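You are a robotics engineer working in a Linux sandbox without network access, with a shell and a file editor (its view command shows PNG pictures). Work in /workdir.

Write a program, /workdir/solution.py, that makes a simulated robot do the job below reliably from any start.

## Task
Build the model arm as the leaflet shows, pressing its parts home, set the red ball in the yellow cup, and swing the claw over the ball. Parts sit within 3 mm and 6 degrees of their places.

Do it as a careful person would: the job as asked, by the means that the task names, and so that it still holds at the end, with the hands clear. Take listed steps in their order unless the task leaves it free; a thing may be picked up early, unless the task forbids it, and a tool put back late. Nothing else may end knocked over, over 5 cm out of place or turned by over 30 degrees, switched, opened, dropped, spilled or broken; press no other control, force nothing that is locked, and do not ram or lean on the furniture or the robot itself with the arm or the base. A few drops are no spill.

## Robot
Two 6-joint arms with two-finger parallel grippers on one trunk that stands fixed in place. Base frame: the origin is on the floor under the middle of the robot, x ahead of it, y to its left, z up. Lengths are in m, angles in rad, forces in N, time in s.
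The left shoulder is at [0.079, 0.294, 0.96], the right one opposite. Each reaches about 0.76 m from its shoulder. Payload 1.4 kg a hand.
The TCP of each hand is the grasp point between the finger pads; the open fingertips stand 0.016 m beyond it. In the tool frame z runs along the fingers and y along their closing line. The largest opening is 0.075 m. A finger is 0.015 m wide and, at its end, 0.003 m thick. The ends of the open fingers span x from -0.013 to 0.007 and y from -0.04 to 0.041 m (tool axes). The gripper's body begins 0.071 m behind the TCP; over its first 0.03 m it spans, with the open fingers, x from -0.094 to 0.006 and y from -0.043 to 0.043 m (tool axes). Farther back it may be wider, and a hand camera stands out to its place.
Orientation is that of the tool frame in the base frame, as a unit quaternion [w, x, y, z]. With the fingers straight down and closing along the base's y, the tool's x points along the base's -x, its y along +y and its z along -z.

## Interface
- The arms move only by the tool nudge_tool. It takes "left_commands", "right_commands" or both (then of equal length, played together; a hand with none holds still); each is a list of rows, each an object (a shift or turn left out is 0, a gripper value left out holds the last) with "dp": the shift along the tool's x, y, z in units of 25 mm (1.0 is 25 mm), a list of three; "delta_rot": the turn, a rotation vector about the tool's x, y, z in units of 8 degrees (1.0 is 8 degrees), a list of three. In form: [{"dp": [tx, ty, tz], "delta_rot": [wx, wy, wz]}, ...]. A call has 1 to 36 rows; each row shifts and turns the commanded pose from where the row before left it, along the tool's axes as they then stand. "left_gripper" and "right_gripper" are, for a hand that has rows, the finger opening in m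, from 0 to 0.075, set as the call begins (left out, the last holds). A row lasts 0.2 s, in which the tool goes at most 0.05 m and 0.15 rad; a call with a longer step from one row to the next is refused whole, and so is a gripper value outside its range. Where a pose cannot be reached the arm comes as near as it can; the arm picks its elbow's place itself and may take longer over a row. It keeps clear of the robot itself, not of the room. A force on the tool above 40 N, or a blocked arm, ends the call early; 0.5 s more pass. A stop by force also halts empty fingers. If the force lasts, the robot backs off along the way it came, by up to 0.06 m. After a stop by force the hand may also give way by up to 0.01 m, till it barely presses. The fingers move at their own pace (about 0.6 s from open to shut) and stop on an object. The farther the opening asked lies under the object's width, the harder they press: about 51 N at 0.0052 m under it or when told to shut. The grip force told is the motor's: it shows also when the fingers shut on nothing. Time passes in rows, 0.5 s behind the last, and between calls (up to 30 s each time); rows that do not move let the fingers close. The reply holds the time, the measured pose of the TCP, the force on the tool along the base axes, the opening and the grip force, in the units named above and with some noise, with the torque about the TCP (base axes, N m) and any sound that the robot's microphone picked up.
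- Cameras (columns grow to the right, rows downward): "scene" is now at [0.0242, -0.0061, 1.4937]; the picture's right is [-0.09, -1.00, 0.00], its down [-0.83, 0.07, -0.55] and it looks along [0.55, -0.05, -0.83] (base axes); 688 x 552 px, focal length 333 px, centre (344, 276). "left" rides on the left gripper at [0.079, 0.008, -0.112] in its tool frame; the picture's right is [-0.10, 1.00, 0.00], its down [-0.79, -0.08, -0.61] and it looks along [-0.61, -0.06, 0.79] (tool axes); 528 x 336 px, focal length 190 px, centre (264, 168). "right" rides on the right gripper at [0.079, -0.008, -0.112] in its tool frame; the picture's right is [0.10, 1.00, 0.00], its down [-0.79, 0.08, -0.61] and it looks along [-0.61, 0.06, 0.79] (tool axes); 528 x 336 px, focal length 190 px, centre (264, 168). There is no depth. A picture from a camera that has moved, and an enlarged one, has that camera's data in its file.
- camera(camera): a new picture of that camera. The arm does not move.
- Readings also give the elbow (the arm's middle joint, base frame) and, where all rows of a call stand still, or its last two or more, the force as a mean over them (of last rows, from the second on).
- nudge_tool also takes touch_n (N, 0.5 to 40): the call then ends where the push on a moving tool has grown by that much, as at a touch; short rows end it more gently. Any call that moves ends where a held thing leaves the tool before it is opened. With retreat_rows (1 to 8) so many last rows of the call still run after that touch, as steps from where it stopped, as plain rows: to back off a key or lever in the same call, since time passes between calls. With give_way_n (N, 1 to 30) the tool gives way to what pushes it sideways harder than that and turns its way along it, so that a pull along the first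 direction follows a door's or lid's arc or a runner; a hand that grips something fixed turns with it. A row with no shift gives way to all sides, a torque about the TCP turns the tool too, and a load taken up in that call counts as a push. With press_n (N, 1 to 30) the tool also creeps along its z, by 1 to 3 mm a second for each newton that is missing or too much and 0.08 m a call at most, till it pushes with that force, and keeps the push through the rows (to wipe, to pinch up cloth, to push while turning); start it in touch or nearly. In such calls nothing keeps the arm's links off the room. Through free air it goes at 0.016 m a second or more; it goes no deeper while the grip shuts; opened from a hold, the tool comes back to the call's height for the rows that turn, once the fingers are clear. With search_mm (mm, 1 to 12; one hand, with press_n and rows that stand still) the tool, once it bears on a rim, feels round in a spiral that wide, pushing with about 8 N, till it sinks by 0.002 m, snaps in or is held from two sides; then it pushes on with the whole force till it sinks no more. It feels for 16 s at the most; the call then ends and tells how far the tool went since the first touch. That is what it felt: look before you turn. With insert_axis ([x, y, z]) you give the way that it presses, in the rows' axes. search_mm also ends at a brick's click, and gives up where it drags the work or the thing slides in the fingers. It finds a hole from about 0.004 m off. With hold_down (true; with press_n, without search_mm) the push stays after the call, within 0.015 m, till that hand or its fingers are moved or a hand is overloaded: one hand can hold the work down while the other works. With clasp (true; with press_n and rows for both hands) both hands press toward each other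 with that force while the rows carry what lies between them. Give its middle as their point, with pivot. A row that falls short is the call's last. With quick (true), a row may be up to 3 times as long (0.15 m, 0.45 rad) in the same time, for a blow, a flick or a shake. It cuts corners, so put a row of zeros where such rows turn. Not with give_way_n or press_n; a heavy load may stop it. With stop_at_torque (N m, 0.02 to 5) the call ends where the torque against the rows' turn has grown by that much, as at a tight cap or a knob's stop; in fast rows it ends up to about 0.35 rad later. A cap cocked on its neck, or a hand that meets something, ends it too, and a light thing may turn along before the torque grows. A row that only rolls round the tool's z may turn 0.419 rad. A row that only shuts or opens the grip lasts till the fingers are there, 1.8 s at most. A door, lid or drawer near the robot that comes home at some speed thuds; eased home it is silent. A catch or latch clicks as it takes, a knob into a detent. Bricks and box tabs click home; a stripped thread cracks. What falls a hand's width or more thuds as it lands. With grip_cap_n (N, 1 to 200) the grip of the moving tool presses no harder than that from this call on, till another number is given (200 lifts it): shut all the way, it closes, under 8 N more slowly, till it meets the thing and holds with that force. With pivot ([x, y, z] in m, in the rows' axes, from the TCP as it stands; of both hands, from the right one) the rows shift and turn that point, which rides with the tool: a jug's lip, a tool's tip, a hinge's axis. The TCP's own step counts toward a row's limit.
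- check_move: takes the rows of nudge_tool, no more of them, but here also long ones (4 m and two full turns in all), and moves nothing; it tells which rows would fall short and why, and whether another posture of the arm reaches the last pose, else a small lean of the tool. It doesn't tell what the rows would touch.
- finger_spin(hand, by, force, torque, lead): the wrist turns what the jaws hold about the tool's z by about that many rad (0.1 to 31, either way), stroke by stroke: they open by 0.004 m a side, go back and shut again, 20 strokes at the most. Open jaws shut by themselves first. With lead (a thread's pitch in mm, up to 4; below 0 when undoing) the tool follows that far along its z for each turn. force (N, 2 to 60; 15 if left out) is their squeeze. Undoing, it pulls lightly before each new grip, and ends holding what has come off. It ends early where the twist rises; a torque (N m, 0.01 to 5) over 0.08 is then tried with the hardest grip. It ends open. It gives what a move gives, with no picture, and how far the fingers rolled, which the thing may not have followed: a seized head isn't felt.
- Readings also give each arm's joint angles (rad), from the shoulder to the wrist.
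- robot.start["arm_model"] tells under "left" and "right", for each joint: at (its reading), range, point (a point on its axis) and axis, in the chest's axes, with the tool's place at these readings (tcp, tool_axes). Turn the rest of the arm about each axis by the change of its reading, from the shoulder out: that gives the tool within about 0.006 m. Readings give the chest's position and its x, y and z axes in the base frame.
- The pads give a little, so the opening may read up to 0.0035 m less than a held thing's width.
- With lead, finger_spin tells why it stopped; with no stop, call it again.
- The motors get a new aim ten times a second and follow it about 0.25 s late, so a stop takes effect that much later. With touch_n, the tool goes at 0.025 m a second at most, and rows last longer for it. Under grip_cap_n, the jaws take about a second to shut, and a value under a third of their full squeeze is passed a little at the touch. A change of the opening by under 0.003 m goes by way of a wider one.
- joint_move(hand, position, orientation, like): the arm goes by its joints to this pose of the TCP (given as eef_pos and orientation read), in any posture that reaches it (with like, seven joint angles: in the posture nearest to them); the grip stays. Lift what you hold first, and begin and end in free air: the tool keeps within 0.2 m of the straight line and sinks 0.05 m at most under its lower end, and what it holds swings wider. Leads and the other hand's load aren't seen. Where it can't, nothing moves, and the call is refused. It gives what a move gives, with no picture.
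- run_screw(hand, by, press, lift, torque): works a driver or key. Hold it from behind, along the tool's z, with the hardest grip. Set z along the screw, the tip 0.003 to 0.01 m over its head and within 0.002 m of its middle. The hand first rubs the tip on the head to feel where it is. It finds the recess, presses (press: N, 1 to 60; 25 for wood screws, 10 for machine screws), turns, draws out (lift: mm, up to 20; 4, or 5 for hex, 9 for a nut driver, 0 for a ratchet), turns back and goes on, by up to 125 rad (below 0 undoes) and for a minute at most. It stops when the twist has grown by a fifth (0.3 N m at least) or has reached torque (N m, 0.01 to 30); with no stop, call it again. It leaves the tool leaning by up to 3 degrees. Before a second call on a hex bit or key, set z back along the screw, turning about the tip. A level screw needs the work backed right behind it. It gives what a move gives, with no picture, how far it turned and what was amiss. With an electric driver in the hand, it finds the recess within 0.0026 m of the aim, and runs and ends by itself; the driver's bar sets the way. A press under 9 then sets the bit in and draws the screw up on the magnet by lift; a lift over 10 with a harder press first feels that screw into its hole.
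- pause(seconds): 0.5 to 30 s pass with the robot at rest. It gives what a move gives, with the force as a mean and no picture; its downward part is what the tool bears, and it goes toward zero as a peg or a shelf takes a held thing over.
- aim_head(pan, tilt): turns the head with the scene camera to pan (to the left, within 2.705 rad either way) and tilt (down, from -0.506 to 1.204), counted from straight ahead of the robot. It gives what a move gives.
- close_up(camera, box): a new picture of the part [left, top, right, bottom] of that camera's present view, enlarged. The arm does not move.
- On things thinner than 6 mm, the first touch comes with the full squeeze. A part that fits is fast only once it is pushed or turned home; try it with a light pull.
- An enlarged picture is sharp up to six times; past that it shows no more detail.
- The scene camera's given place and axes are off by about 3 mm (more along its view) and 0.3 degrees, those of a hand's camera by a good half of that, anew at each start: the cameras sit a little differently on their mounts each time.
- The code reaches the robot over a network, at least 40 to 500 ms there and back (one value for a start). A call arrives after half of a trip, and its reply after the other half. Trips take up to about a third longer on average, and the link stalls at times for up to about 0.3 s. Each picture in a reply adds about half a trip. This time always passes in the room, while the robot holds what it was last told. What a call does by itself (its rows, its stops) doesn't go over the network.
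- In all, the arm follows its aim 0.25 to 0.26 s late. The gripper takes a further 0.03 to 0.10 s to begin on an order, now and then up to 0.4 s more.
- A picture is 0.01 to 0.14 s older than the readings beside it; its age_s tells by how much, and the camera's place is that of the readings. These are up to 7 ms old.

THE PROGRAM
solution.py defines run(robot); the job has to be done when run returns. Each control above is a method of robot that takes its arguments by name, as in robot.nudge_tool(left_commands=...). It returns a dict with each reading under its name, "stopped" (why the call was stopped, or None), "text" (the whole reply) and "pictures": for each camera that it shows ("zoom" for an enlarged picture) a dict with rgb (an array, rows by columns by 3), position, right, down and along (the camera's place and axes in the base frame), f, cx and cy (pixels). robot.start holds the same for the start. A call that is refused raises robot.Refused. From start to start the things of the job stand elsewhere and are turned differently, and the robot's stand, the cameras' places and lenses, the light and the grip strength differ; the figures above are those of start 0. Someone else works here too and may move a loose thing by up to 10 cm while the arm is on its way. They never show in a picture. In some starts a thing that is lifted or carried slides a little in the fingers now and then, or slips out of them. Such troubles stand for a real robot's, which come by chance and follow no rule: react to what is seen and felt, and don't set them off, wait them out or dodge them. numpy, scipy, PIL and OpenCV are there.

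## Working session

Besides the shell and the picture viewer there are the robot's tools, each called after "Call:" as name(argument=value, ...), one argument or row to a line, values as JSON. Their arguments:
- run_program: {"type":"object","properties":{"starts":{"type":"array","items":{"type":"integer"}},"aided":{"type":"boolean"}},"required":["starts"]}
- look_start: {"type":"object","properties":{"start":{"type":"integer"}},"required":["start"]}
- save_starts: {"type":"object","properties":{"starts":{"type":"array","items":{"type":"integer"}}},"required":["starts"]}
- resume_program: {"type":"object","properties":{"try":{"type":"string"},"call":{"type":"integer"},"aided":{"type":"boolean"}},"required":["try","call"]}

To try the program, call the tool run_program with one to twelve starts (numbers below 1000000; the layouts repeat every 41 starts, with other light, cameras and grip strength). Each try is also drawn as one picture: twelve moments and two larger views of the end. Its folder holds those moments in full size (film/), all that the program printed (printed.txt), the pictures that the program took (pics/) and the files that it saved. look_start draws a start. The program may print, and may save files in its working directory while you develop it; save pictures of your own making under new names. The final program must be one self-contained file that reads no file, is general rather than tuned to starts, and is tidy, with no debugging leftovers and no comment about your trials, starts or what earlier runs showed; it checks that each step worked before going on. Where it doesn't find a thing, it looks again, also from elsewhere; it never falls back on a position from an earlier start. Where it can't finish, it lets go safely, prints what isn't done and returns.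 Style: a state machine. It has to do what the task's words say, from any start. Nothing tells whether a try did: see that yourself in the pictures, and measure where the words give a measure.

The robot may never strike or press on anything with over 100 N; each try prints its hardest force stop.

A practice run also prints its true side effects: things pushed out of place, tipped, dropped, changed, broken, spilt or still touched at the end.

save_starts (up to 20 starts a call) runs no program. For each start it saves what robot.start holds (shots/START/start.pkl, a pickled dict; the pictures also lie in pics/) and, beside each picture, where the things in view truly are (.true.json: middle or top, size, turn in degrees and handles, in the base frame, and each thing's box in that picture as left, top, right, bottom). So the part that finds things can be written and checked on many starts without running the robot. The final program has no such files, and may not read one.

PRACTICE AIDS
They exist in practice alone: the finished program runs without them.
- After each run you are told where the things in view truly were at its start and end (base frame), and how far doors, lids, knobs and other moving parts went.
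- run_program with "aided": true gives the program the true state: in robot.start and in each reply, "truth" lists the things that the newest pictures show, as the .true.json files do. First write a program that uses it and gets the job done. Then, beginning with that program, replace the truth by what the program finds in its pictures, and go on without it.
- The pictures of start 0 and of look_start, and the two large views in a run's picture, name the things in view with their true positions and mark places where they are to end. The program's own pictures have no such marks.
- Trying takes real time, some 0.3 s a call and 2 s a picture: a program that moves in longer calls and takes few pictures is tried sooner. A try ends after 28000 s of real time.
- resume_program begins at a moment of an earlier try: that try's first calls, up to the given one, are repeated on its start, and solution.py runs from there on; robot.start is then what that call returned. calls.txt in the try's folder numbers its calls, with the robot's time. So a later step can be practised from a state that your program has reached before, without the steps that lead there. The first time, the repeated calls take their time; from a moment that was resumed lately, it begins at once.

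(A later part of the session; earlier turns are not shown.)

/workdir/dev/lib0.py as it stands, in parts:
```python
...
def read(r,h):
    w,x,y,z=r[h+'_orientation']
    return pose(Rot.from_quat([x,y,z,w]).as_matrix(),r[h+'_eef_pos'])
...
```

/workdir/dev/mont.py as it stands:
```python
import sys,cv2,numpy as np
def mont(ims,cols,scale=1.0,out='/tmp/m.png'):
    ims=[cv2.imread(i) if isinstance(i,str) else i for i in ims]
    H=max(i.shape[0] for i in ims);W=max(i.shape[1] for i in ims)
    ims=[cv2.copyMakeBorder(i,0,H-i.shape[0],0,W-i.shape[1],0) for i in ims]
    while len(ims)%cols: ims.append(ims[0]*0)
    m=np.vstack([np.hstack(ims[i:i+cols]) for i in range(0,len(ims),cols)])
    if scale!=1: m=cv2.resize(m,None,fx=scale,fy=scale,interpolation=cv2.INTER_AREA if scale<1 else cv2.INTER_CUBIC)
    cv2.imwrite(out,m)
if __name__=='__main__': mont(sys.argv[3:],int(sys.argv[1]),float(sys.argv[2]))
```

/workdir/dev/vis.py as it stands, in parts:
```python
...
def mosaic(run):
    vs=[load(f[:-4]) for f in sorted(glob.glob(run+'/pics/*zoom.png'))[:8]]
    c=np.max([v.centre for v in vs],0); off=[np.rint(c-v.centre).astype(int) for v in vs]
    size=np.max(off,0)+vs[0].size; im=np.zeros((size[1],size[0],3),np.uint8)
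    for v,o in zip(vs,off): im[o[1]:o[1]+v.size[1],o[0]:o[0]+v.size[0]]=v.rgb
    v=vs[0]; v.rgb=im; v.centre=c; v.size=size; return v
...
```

View /tmp/m.png

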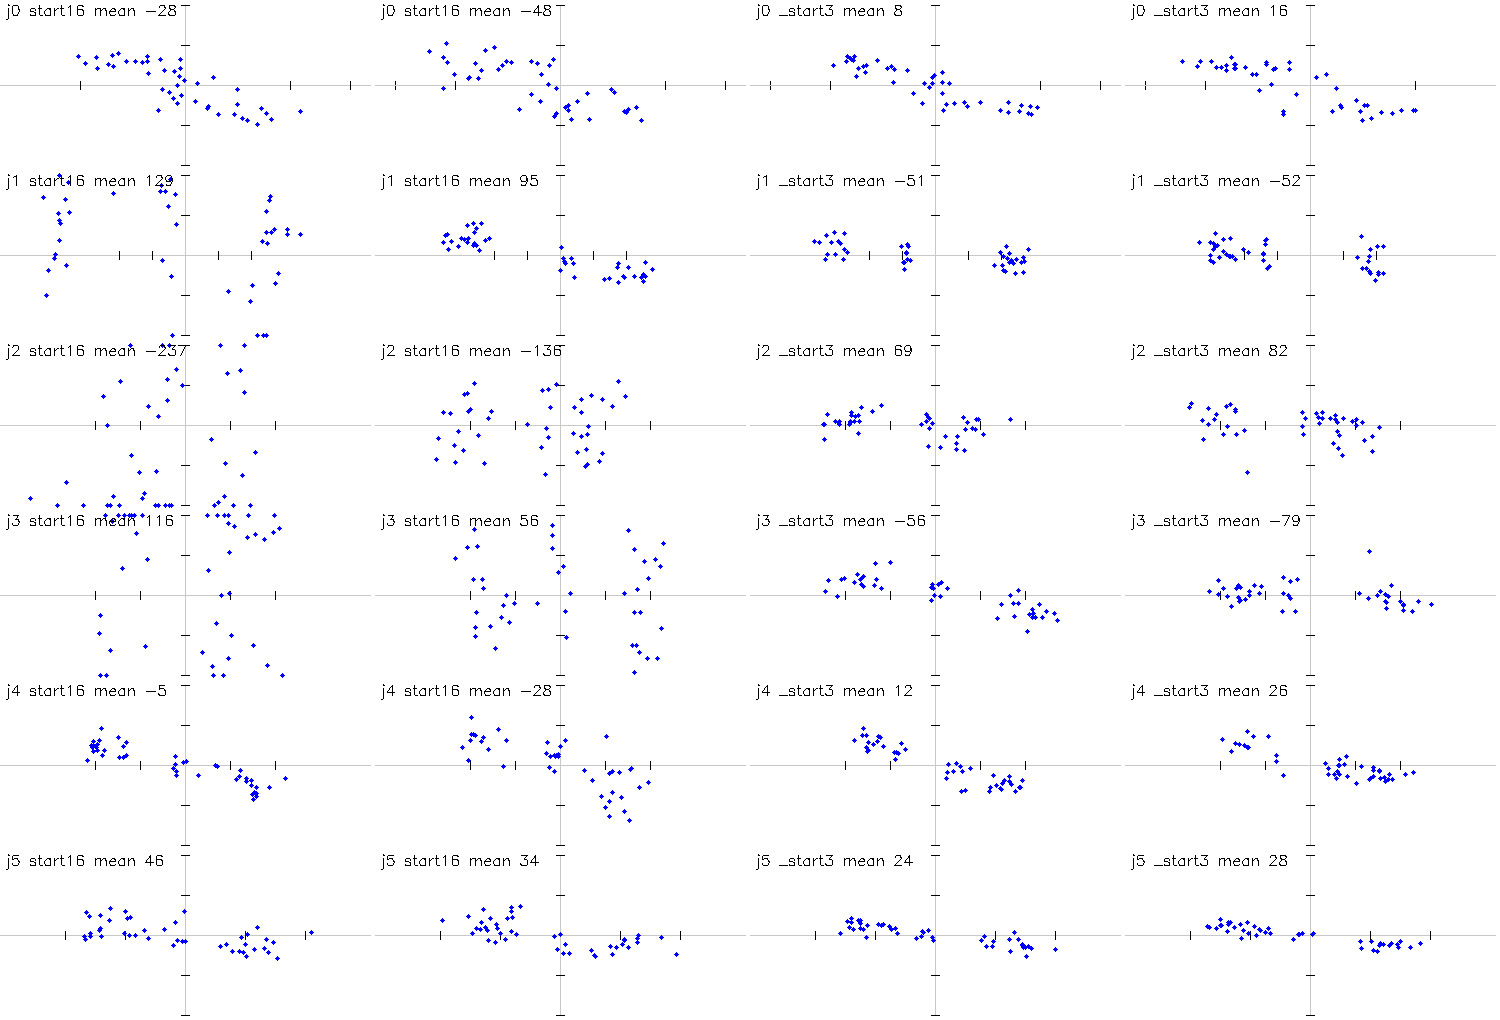

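```bash
cd /workdir
cat > /tmp/v.py <<'E'
exec(open('dev/vis.py').read())
ims=[mosaic(f'runs/009_start{s}').rgb[:,:,::-1] for s in (1,2,5,6,10,14)]
mont(ims,2,0.35)
E
python3 /tmp/v.py
```

```text
(no output)
```

View /tmp/m.png

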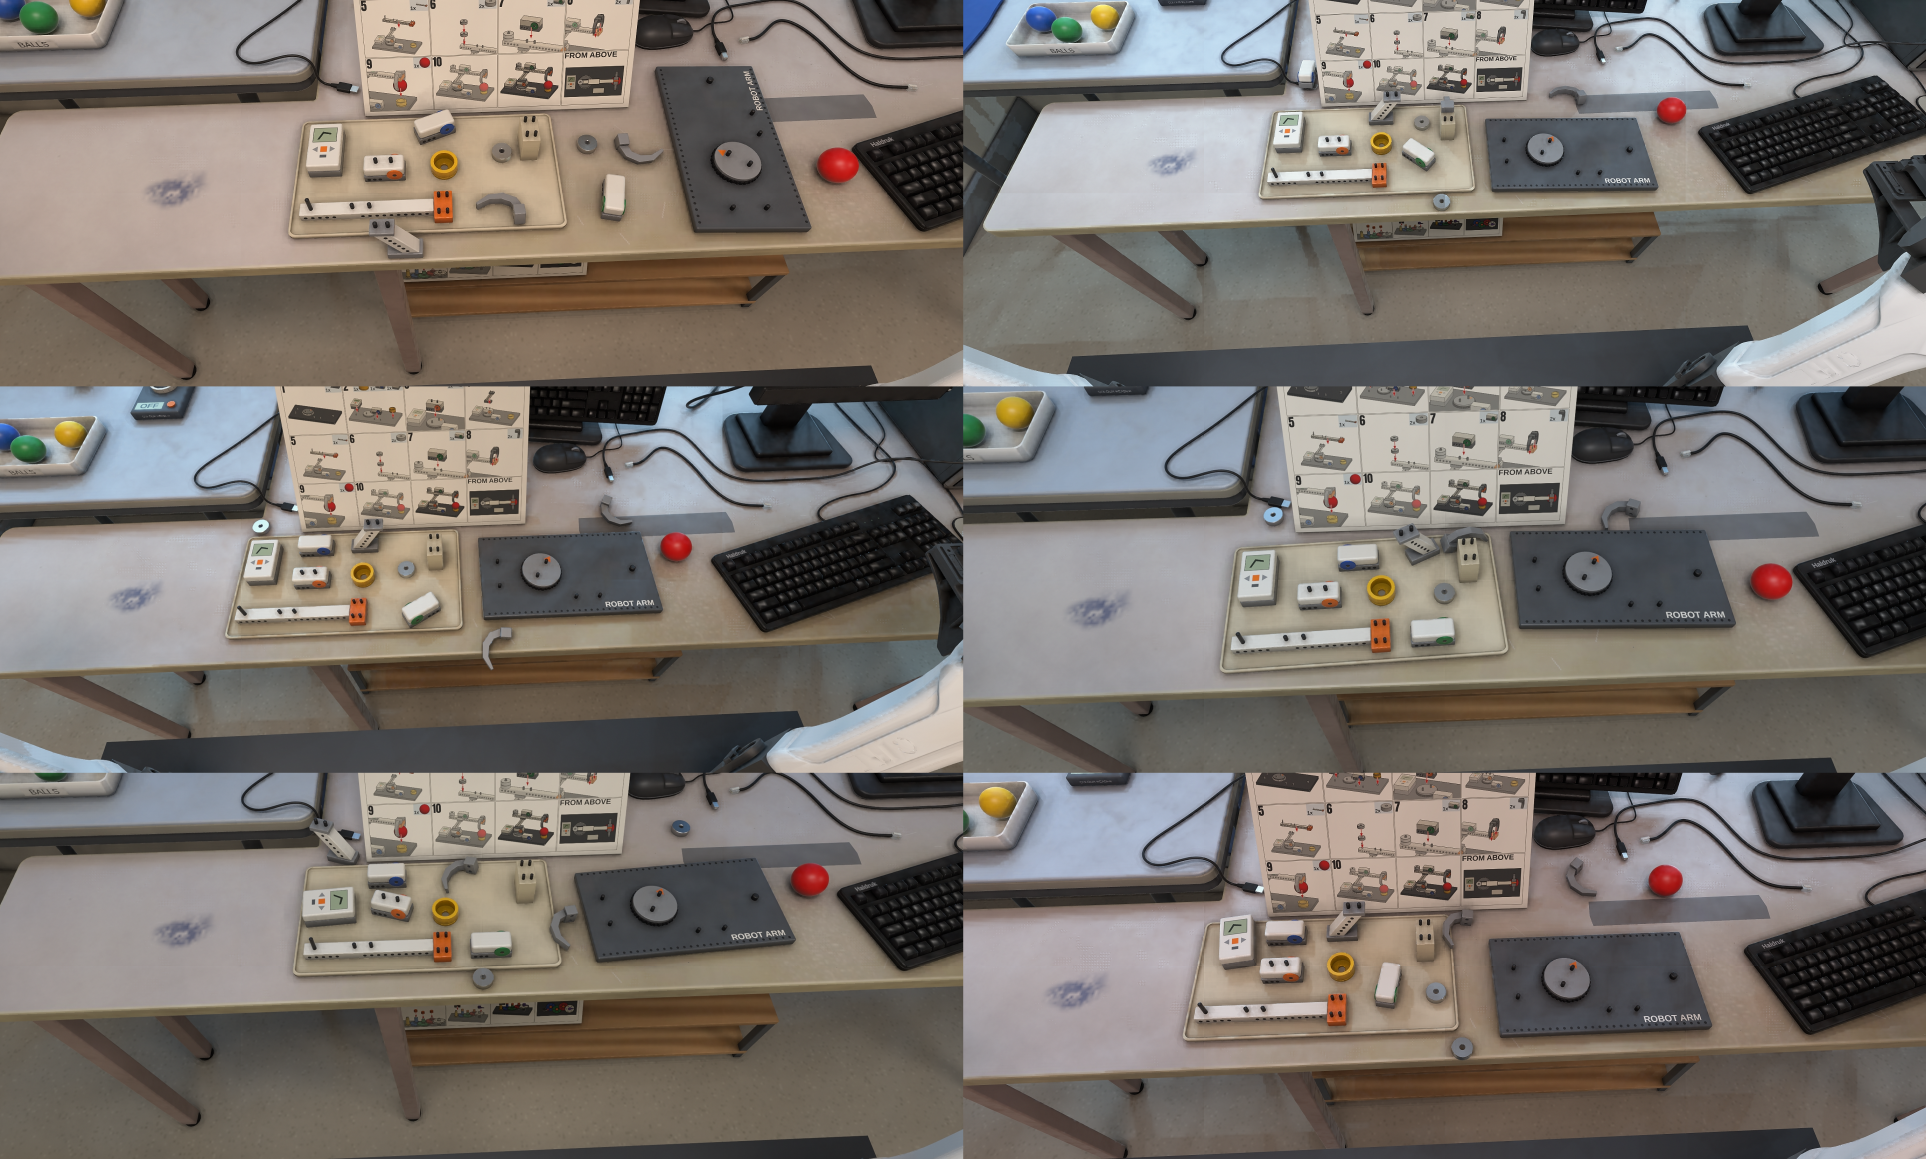

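```bash
cd /workdir; wc -l src/*.py dev/*.py; cat mk.sh
```

```text
   84 src/a_geometry.py
  171 src/b_shapes.py
  248 src/c_parts.py
  230 src/d_vision.py
   68 src/e_kinematics.py
  179 src/f_arm.py
   29 src/g_world.py
  173 src/i_plan.py
  125 src/j_skills.py
   19 dev/an1.py
   17 dev/ba.py
   44 dev/ba2.py
   56 dev/cad.py
   29 dev/e10.py
   35 dev/e11.py
   14 dev/e12.py
   18 dev/e13.py
   17 dev/kin0.py
   73 dev/lib0.py
   21 dev/meas.py
   10 dev/mont.py
   17 dev/trace.py
   17 dev/truthworld.py
   35 dev/vis.py
 1729 total
#!/bin/sh
# mk.sh [dev files...] : concatenate sources (and dev files) into solution.py
cd /workdir; python3 - "$@" <<'P'
import sys,glob
open('solution.py','w').write('\n\n'.join(open(f).read().rstrip('\n')+'\n' for f in sorted(glob.glob('src/[a-z]_*.py'))+sys.argv[1:]))
P
python3 -m py_compile solution.py
```

```bash
cd /workdir; cat src/a_geometry.py src/b_shapes.py src/c_parts.py
```

```text
import itertools

import cv2
import numpy as np
from scipy.spatial import ConvexHull

cv2.setNumThreads(1)

MM = 0.001
DEG = np.pi / 180
EX, EY, EZ = np.eye(3)


# ---------------------------------------------------------------------------------------------
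# Poses
# ---------------------------------------------------------------------------------------------

def rot(vector):
    """Rotation matrix of a rotation vector."""
    return cv2.Rodrigues(np.asarray(vector, float))[0]


def rotvec(matrix):
    """Rotation vector of a rotation matrix."""
    skew = np.array([matrix[2, 1] - matrix[1, 2], matrix[0, 2] - matrix[2, 0],
                     matrix[1, 0] - matrix[0, 1]]) / 2
    sine, cosine = np.linalg.norm(skew), (np.trace(matrix) - 1) / 2
    if cosine < -0.99:
        return cv2.Rodrigues(np.ascontiguousarray(matrix))[0].ravel()
    return skew * np.arctan2(sine, cosine) / max(sine, 1e-12)


def pose(place=(0, 0, 0), turn=None):
    T = np.eye(4)
    T[:3, 3] = place
    if turn is not None:
        T[:3, :3] = turn
    return T


def flat_pose(x, y, z, yaw=0.0):
    return pose((x, y, z), rot(EZ * yaw))


def inverse(T):
    return pose(-T[:3, :3].T @ T[:3, 3], T[:3, :3].T)


def apply(T, points):
    return np.asarray(points) @ T[:3, :3].T + T[:3, 3]


def shifted(T, by):
    return pose(by) @ T


def twist(step, centre):
    """The motion that shifts by step[:3] and turns by step[3:] about centre."""
    turn = rot(step[3:])
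    return pose(centre - turn @ centre + step[:3], turn)


def gap(A, B):
    """Shift and turn, in base axes, that lead from pose A to pose B."""
    return np.r_[B[:3, 3] - A[:3, 3], rotvec(B[:3, :3] @ A[:3, :3].T)]


def between(A, B, share):
    step = gap(A, B) * share
    return pose(A[:3, 3] + step[:3], rot(step[3:]) @ A[:3, :3])


def unit(vectors):
    return vectors / np.maximum(np.linalg.norm(vectors, axis=-1, keepdims=True), 1e-12)


def norm(vector):
    return float(np.linalg.norm(vector))


def yaw_of(T):
    return np.arctan2(T[1, 0], T[0, 0])


# ---------------------------------------------------------------------------------------------
# Shapes: convex solids with sampled edges, and flat marks on their faces
# ---------------------------------------------------------------------------------------------

COLOURS = {
    "white": (215, 210, 200), "grey": (90, 88, 85), "slate": (75, 79, 83), "black": (28, 27, 27),
    "silver": (140, 140, 140), "steel": (150, 158, 170), "orange": (215, 95, 30),
    "blue": (35, 55, 125), "green": (35, 115, 50), "yellow": (205, 150, 25), "red": (200, 30, 30),
    "beige": (190, 172, 135), "screen": (145, 165, 125), "dot": (45, 45, 45), "amber": (140, 95, 12),
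}
DESK_COLOUR = (178, 162, 135)
SIDE_VIEW = np.array([EX, EZ, -EY]).T


def ring(x, y, radius, corners=24):
    """Polygon that stands for a circle."""
    angles = np.arange(corners) * 2 * np.pi / corners
    radius = radius * 2 / (1 + np.cos(np.pi / corners))
    return np.c_[x + radius * np.cos(angles), y + radius * np.sin(angles)]


def rectangle(x0, x1, y0, y1):
    return np.array([(x0, y0), (x1, y0), (x1, y1), (x0, y1)], float)


def skin_of(solid):
    """Points along the edges of a solid, each with the radius that it stands for."""
    corners = solid["corners"]
    touches = corners @ solid["normals"].T > solid["offsets"] - solid["fillet"] - 1e-6
    if len(corners) > 16:
        points = corners[::3] if solid["radius"] > 12 * MM else corners[::6]
    else:
        points, step = [corners], np.clip(solid["radius"] / 5, 4 * MM, 12 * MM)
        for i, j in zip(*np.nonzero(np.triu(touches.astype(int) @ touches.T >= 2, 1))):
            points.append(np.linspace(corners[i], corners[j], int(norm(corners[i] - corners[j]) / step) + 2)[1:-1])
        points = np.concatenate(points)
    return np.c_[points, np.full(len(points), solid["fillet"])]


class Shape:
    """A rigid thing. It is described in mm and kept in m."""

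    def __init__(self, spacing=2.0):
        self.spacing = spacing
        self.solids = []
        self.rows = []
        self.ball = 0.0

    def edge(self, start, end, normals, fillet, kind, colour):
        count = int(norm(end - start) / self.spacing + 1.137)
        for share in (np.arange(count) + 0.5) / count:
            self.rows.append(np.r_[(start + share * (end - start)) * MM, unit(end - start), normals[0],
                                   normals[1], fillet * MM, kind, len(self.solids), COLOURS[colour]])

    def solid(self, corners, normals, fillet, colour):
        corners = np.asarray(corners) * MM
        middle = (corners.min(0) + corners.max(0)) / 2
        self.solids.append({
            "normals": normals, "offsets": (corners @ normals.T).max(0) + fillet * MM,
            "middle": middle, "radius": np.linalg.norm(corners - middle, axis=1).max() + fillet * MM,
            "corners": corners, "fillet": fillet * MM, "colour": COLOURS[colour]})

    def hull(self, corners, colour):
        """A solid that hides and blocks, but whose edges are not looked for."""
        normals = np.unique(ConvexHull(corners).equations[:, :3].round(5), axis=0)
        self.solid(corners, normals, 0.0, colour)

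    def prism(self, polygon, low, high, colour, fillet=0.0, axes=np.eye(3)):
        """A counter-clockwise convex polygon drawn out along the third of the axes."""
        polygon = np.asarray(polygon, float)
        sides = unit(np.roll(polygon, -1, 0) - polygon)[:, ::-1] * (1, -1)
        before = np.roll(sides, 1, 0)
        polygon = polygon - fillet * (sides + before) / (1 + (sides * before).sum(1))[:, None]
        foot, top = (np.c_[polygon, np.full(len(polygon), z)] @ axes.T
                     for z in (low + fillet, high - fillet))
        sides, up = sides @ axes[:, :2].T, axes[:, 2]
        for i in range(len(polygon)):
            j = (i + 1) % len(polygon)
            self.edge(foot[i], foot[j], (sides[i], -up), fillet, SHARP, colour)
            self.edge(top[i], top[j], (sides[i], up), fillet, SHARP, colour)
            kind = SMOOTH if sides[i] @ sides[i - 1] > 0.85 else SHARP
            self.edge(foot[i], top[i], (sides[i - 1], sides[i]), fillet, kind, colour)
        normals = np.r_[sides, [up, -up]]
        if fillet >= 1:
            normals = np.r_[normals, unit(np.r_[sides + up, sides - up, sides + np.roll(sides, 1, 0)])]
        self.solid(np.r_[foot, top], normals, fillet, colour)

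    def box(self, x0, x1, y0, y1, z0, z1, colour, fillet=0.0):
        self.prism(rectangle(x0, x1, y0, y1), z0, z1, colour, fillet)

    def peg(self, x, y, z, height=10.0, radius=2.5):
        self.prism(ring(x, y, radius, 12), z - 1.5, z + height, "black", 1.5)

    def mark(self, polygon, level, colour, axes=np.eye(3), side=1):
        """A flat mark on a face that looks along (or, with side -1, against) the third axis."""
        corners = np.c_[polygon, np.full(len(polygon), side * level)] @ axes.T
        corners = corners[::side]
        for start, end in zip(corners, np.roll(corners, -1, 0)):
            self.edge(start, end, (side * axes[:, 2],) * 2, 0.0, MARK, colour)

    def side_marks(self, places, level, radius=2.5, colour="black"):
        for (x, z), side in itertools.product(places, (1, -1)):
            self.mark(ring(x, z, radius, 10), level, colour, SIDE_VIEW, side)

    def done(self):
        self.edges = np.array(self.rows).reshape(-1, 18)
        corners = np.concatenate([solid["corners"] for solid in self.solids])
        self.middle = (corners.min(0) + corners.max(0)) / 2
        self.radius = max(norm(s["middle"] - self.middle) + s["radius"] for s in self.solids)
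        self.skin = np.concatenate([skin_of(solid) for solid in self.solids])
        return self

    def cast(self, origin, rays):
        """Distance to the first hit of each unit ray from origin, and the solid that it hits."""
        depth, which = np.full(len(rays), np.inf), np.full(len(rays), -1)
        for index, solid in enumerate(self.solids):
            towards = solid["middle"] - origin
            near = np.flatnonzero(towards @ towards - (rays @ towards) ** 2 < solid["radius"] ** 2)
            if not len(near):
                continue
            slope = rays[near] @ solid["normals"].T
            reach = (solid["offsets"] - solid["normals"] @ origin) / np.where(slope == 0, 1e-12, slope)
            enter = np.where(slope < 0, reach, 0).max(1)
            hit = (enter < np.where(slope >= 0, reach, np.inf).min(1)) & (enter < depth[near])
            depth[near[hit]], which[near[hit]] = enter[hit], index
        return depth, which

    def distance(self, points):
        """Lower bound of the distance from each point to the shape, below zero inside."""
        return np.min([(points @ s["normals"].T - s["offsets"]).max(1) for s in self.solids], axis=0)

    def contour(self, eye):
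        """The edge samples that can show from eye: rows of the table, points and outward normals."""
        table = self.edges
        if self.ball:
            sight = unit(eye - self.middle)
            across = unit(np.cross(sight, (0.3, 0.5, 0.1)))
            circle = ring(0, 0, 1, 60) @ np.array([across, np.cross(sight, across)])
            sine = self.ball / norm(eye - self.middle)
            out = unit(circle) * np.sqrt(1 - sine ** 2) + sight * sine
            table = np.zeros((60, 18))
            table[:, 3:6], table[:, 13], table[:, 15:] = np.cross(sight, circle), SMOOTH, self.solids[0]["colour"]
            return table, self.middle + self.ball * out, out, np.ones(60, bool)
        sight = unit(eye - table[:, :3])
        first, second = (table[:, 6:9] * sight).sum(1), (table[:, 9:12] * sight).sum(1)
        rim = (first > 0) != (second > 0)
        keep = rim | ((np.minimum(first, second) > 0.12) & (table[:, 13] != SMOOTH))
        table, sight, rim = table[keep], sight[keep], rim[keep]
        mean = unit(table[:, 6:9] + table[:, 9:12])
        out = unit(np.cross(table[:, 3:6], sight))
        out *= np.where(rim & ((out * mean).sum(1) < 0), -1, 1)[:, None]
        return table, table[:, :3] + table[:, 12:13] * np.where(rim[:, None], out, mean), out, rim


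SHARP, SMOOTH, MARK = 0, 1, 2


class Body:
    """A shape at a pose."""

    def __init__(self, name, shape, T=None):
        self.name, self.shape, self.T = name, shape, T

    @property
    def middle(self):
        return apply(self.T, self.shape.middle)

    def at(self, T):
        return Body(self.name, self.shape, T)


# ---------------------------------------------------------------------------------------------
# The kit. Each part has its origin under the middle of its holes, and x along the boom.
# ---------------------------------------------------------------------------------------------

PEG_HEIGHT = 10 * MM
FLAT_VIEW = np.array([EY, EZ, EX]).T
JAW_OUTSIDE = [(9, 15), (26, 7), (38, -20), (24, -50)]
JAW_INSIDE = [(9, 2.5), (20, -3), (26, -22), (20, -48)]


def motor(hub):
    shape = Shape()
    shape.box(-30, 30, -14, 14, 0, 15.3, "grey", 1.2)
    shape.box(-29, 29, -13.5, 13.5, 14.3, 32, "white", 3.7)
    shape.prism(ring(15, 18, 11.5), -15, 15, hub, 0.3, SIDE_VIEW)
    shape.side_marks([(15, 18)], 15, 3, "dot")
    shape.side_marks([(x, 6.8) for x in (-23, -15, -7)], 14)
    for x in (-11, 11) if hub == "orange" else ():
        shape.peg(x, 0, 32)
    return shape.done()


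def controller():
    shape = Shape()
    shape.box(-24, 24, -38, 38, 0, 16.1, "grey", 1.2)
    shape.box(-24, 24, -38, 38, 16.1, 32, "white", 2.8)
    shape.mark(rectangle(-17.8, 17.8, 3.5, 29.7), 32, "grey")
    shape.mark(rectangle(-4.8, 4.8, -13.8, -4.2), 32, "orange")
    shape.mark(rectangle(-4.8, 4.8, -23.8, -18.9), 32, "grey")
    shape.mark([(8.8, -13.8), (16.9, -9), (8.8, -4.2)], 32, "silver")
    shape.mark([(-8.8, -4.2), (-16.9, -9), (-8.8, -13.8)], 32, "silver")
    return shape.done()


def strut():
    shape = Shape()
    shape.box(-24, 24, -12, 12, 0, 13, "grey", 1)
    shape.box(9, 41, -11, 11, 67.5, 75, "silver", 1)
    shape.prism([(-21.5, 10), (0.3, 10), (36.7, 68), (14.7, 68)], -10, 10, "white", 0, SIDE_VIEW)
    shape.side_marks([(-4.1 + 5.05 * i, 20.2 + 8.1 * i) for i in range(6)], 10)
    shape.peg(17, 0, 75)
    shape.peg(33, 0, 75)
    return shape.done()


def boom():
    shape = Shape()
    shape.box(-66, 122, -10, 10, 0, 15, "white", 0.6)
    shape.box(122, 148, -22, 22, 0, 15, "orange", 0.8)
    shape.side_marks([(x, 7.5) for x in range(-58, 120, 10) if abs(x) > 13], 10)
    shape.peg(-50, 0, 15, 29)
    shape.peg(8, 0, 15)
    shape.peg(32, 0, 15)
    for x, y in itertools.product((129, 141), (-13, 13)):
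        shape.peg(x, y, 15, radius=2.25)
    return shape.done()


def cup():
    shape = Shape()
    shape.prism(ring(0, 0, 20, 36), 0, 20, "yellow", 0.5)
    shape.mark(ring(0, 0, 15, 36), 20, "amber")
    return shape.done()


def weight():
    shape = Shape()
    shape.prism(ring(0, 0, 15, 36), 0, 11, "steel", 0.5)
    shape.mark(ring(0, 0, 4, 16), 11, "grey")
    return shape.done()


def jaw():
    shape = Shape()
    shape.box(-12, 12, -10, 8, 0, 16, "silver", 0.8)
    for i in range(3):
        shape.prism([JAW_OUTSIDE[i], JAW_INSIDE[i], JAW_INSIDE[i + 1], JAW_OUTSIDE[i + 1]], -6, 6,
                    "silver", 0, FLAT_VIEW)
    return shape.done()


def ball():
    shape = Shape()
    shape.ball = 26 * MM
    shape.solid([(0, 0, 26)], unit(np.array([p for p in itertools.product((-1, -0.4, 0, 0.4, 1), repeat=3)
                                             if np.abs(p).max() == 1])), 26, "red")
    return shape.done()


def base():
    shape = Shape(3)
    shape.box(-150, 150, -80, 80, 0, 16, "slate", 1.5)
    for x, y in itertools.product(range(-140, 141, 10), (-74.4, 74.4)):
        shape.mark(ring(x, y, 2, 8), 16, "black")
    for x, y in ((-119, 24), (-119, -24), (8, -50), (48, -50)):
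        shape.peg(x, y, 16)
    shape.peg(115, 0, 16, 7.6, 4.8)
    shape.prism(ring(-45, 0, 35, 36), 16, 21.5, "black")
    return shape.done()


def turntable():
    shape = Shape()
    shape.prism(ring(0, 0, 33, 48), -4.5, 0, "silver", 0.6)
    shape.peg(-16, 0, 0)
    shape.peg(16, 0, 0)
    shape.mark([(21.2, -6.3), (31.4, 0), (21.2, 6.3)], 0, "orange")
    return shape.done()


def board():
    """The parts board, with its origin on its floor."""
    shape = Shape(4)
    shape.box(-191, 191, -96, 96, -5, 0, "beige")
    for side in (-1, 1):
        shape.box(-188, 188, side * 97.5 - 2.5, side * 97.5 + 2.5, -5, 4, "beige", 1.5)
        shape.box(side * 192.5 - 2.5, side * 192.5 + 2.5, -93, 93, -5, 4, "beige", 1.5)
    shape.box(139, 165, 14, 58, 0, 52, "beige", 0.6)
    for x, y in itertools.product((146, 158), (23, 49)):
        shape.peg(x, y, 52, radius=2.25)
    return shape.done()


def leaflet():
    """The leaflet, with its origin at the middle of its foot and x along the sheet's width."""
    shape = Shape(8)
    shape.prism([(0, 0), (4, 0), (139, 265), (135, 265)], -210, 210, "white", 0, FLAT_VIEW)
    return shape.done()


def finger():
    """The finger on the tool's +y side, with its pad in the plane y = 0."""
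    shape = Shape(3)
    sections = [(16, -4, 4.5, 3), (0, -13, 6, 6), (-22, -29, 7, 12), (-45, -55, 7, 20), (-59, -86, 7, 25),
                (-71, -88, 7, 25)]
    for pair in zip(sections, sections[1:]):
        shape.hull([(x, y, z) for z, back, front, thick in pair for x in (back, front) for y in (0, thick)],
                   "black")
    return shape.done()


def blocks(*boxes):
    shape = Shape()
    for box in boxes:
        shape.hull(list(itertools.product(box[:2], box[2:4], box[4:])), "black")
    return shape.done()


FINGER = finger()
PALM = blocks((-94, 6, -48, 48, -92, -64), (-88, -14, -31, 31, -135, -92), (-80, -8, -36, 36, -205, -135))
CAMERA = blocks((-14, 80, -12, 12, -130, -116), (66, 100, -22, 22, -138, -104))


def gripper(T, opening):
    """The bodies of a gripper; the last one is its camera."""
    return [Body("finger", FINGER, T @ pose(EY * opening / 2)),
            Body("finger", FINGER, T @ pose(-EY * opening / 2, np.diag([1.0, -1, 1]))),
            Body("palm", PALM, T), Body("camera", CAMERA, T)]


class Grasp:
    """A pose of the tool in a part's frame."""

    def __init__(self, T, width, cost, fits):
        self.T, self.width, self.cost, self.fits = T, width, cost, fits


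def grasps(centre, across, width, depth, cost=0.0, down=-EZ, most=50, fits=True):
    """Grasps about one closing line, with the fingertips depth (mm) beyond its centre.

    Those that fit leave the part free to be pressed onto its pegs.
    """
    found = []
    for side, tilt in itertools.product((1, -1), range(-most, most + 1, 10)):
        y = side * unit(np.array(across, float))
        z = rot(y * tilt * DEG) @ down
        x = np.cross(y, z)
        place = (np.array(centre) + z * (depth - 16) + x) * MM
        found.append(Grasp(pose(place, np.array([x, y, z]).T), width * MM, cost + (tilt / 35) ** 2, fits))
    return found


def motor_grasps():
    return grasps((-4, 0, 17), EY, 27, 12) + grasps((0, 0, 14), EX, 60, 9, 1.0)


def jaw_grasps():
    found = grasps((0, -1, 9.5), EX, 24, 6, most=60)
    for side in (1, -1):
        for i in range(3):
            outside, inside = (np.array(edge[i:i + 2], float) for edge in (JAW_OUTSIDE, JAW_INSIDE))
            along = unit(outside[1] - outside[0] + inside[1] - inside[0])
            across = np.array([0, -along[1], along[0]])
            width = abs((outside.mean(0) - inside.mean(0)) @ across[1:])
            found += grasps((0, *(outside.mean(0) + inside.mean(0)) / 2), across, width, 6, (1.0, 0.0, 0.7)[i],
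                            side * EX, 30, False)
    return found


class Kind:
    """A sort of part: its shape, its grasps, and the turns that leave it the same."""

    def __init__(self, shape, holds=(), turns=1):
        self.shape, self.holds = shape, holds
        self.turns = [flat_pose(0, 0, 0, 2 * np.pi * i / turns) for i in range(turns)]


KINDS = {
    "base": Kind(base()), "turntable": Kind(turntable()), "board": Kind(board()), "leaflet": Kind(leaflet()),
    "controller": Kind(controller(), grasps((0, 0, 18), EX, 48, 13)),
    "blue": Kind(motor("blue"), motor_grasps()),
    "orange": Kind(motor("orange"), motor_grasps()),
    "green": Kind(motor("green"), motor_grasps()),
    "strut": Kind(strut(), grasps((5, 0, 35), EY, 20, 12) + grasps((0, 0, 7.5), EX, 48, 5, 1.0)
                  + grasps((25, 0, 71), EX, 32, 5, 1.5, fits=False)
                  + grasps((25, 0, 70), EY, 22, 10, 0.5, fits=False)),
    "boom": Kind(boom(), grasps((0, 0, 8.5), EY, 20, 6) + grasps((45, 0, 8.5), EY, 20, 6, fits=False)
                 + grasps((95, 0, 8.5), EY, 20, 6, 0.7, fits=False)),
    "cup": Kind(cup(), grasps((0, 0, 11), EY, 40, 8, most=40)[:9], 18),
    "weight": Kind(weight(), grasps((0, 0, 6), EY, 30, 4.5, most=40)[:9], 18),
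    "jaw": Kind(jaw(), jaw_grasps()),
    "ball": Kind(ball(), grasps((0, 0, 26), EY, 52, 11, most=40)[:9], 18),
}


class Step:
    """A part's place in the model: the thing that carries it and its pose there (mm, degrees)."""

    def __init__(self, name, kind, parent, x, y, z, yaw=0, travel=10):
        self.name, self.kind, self.parent = name, kind, parent
        self.seat, self.travel = flat_pose(x * MM, y * MM, z * MM, yaw * DEG), travel * MM


TURNTABLE_AXIS = flat_pose(-45 * MM, 0, 26 * MM)
STEPS = [
    Step("cup", "cup", "base", 115, 0, 16, travel=8),
    Step("blue motor", "blue", "base", 28, -50, 16),
    Step("controller", "controller", "base", -119, 0, 16),
    Step("orange motor", "orange", "turntable", 0, 0, 0),
    Step("strut", "strut", "orange motor", 0, 0, 32),
    Step("boom", "boom", "strut", 25, 0, 75),
    Step("lower counterweight", "weight", "boom", -50, 0, 15, travel=29),
    Step("upper counterweight", "weight", "boom", -50, 0, 26, travel=18),
    Step("green motor", "green", "boom", 20, 0, 15),
    Step("left jaw", "jaw", "boom", 135, 13, 15),
    Step("right jaw", "jaw", "boom", 135, -13, 15, 180),
    Step("ball", "ball", "cup", 0, 0, 15.2, travel=5),
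]
```

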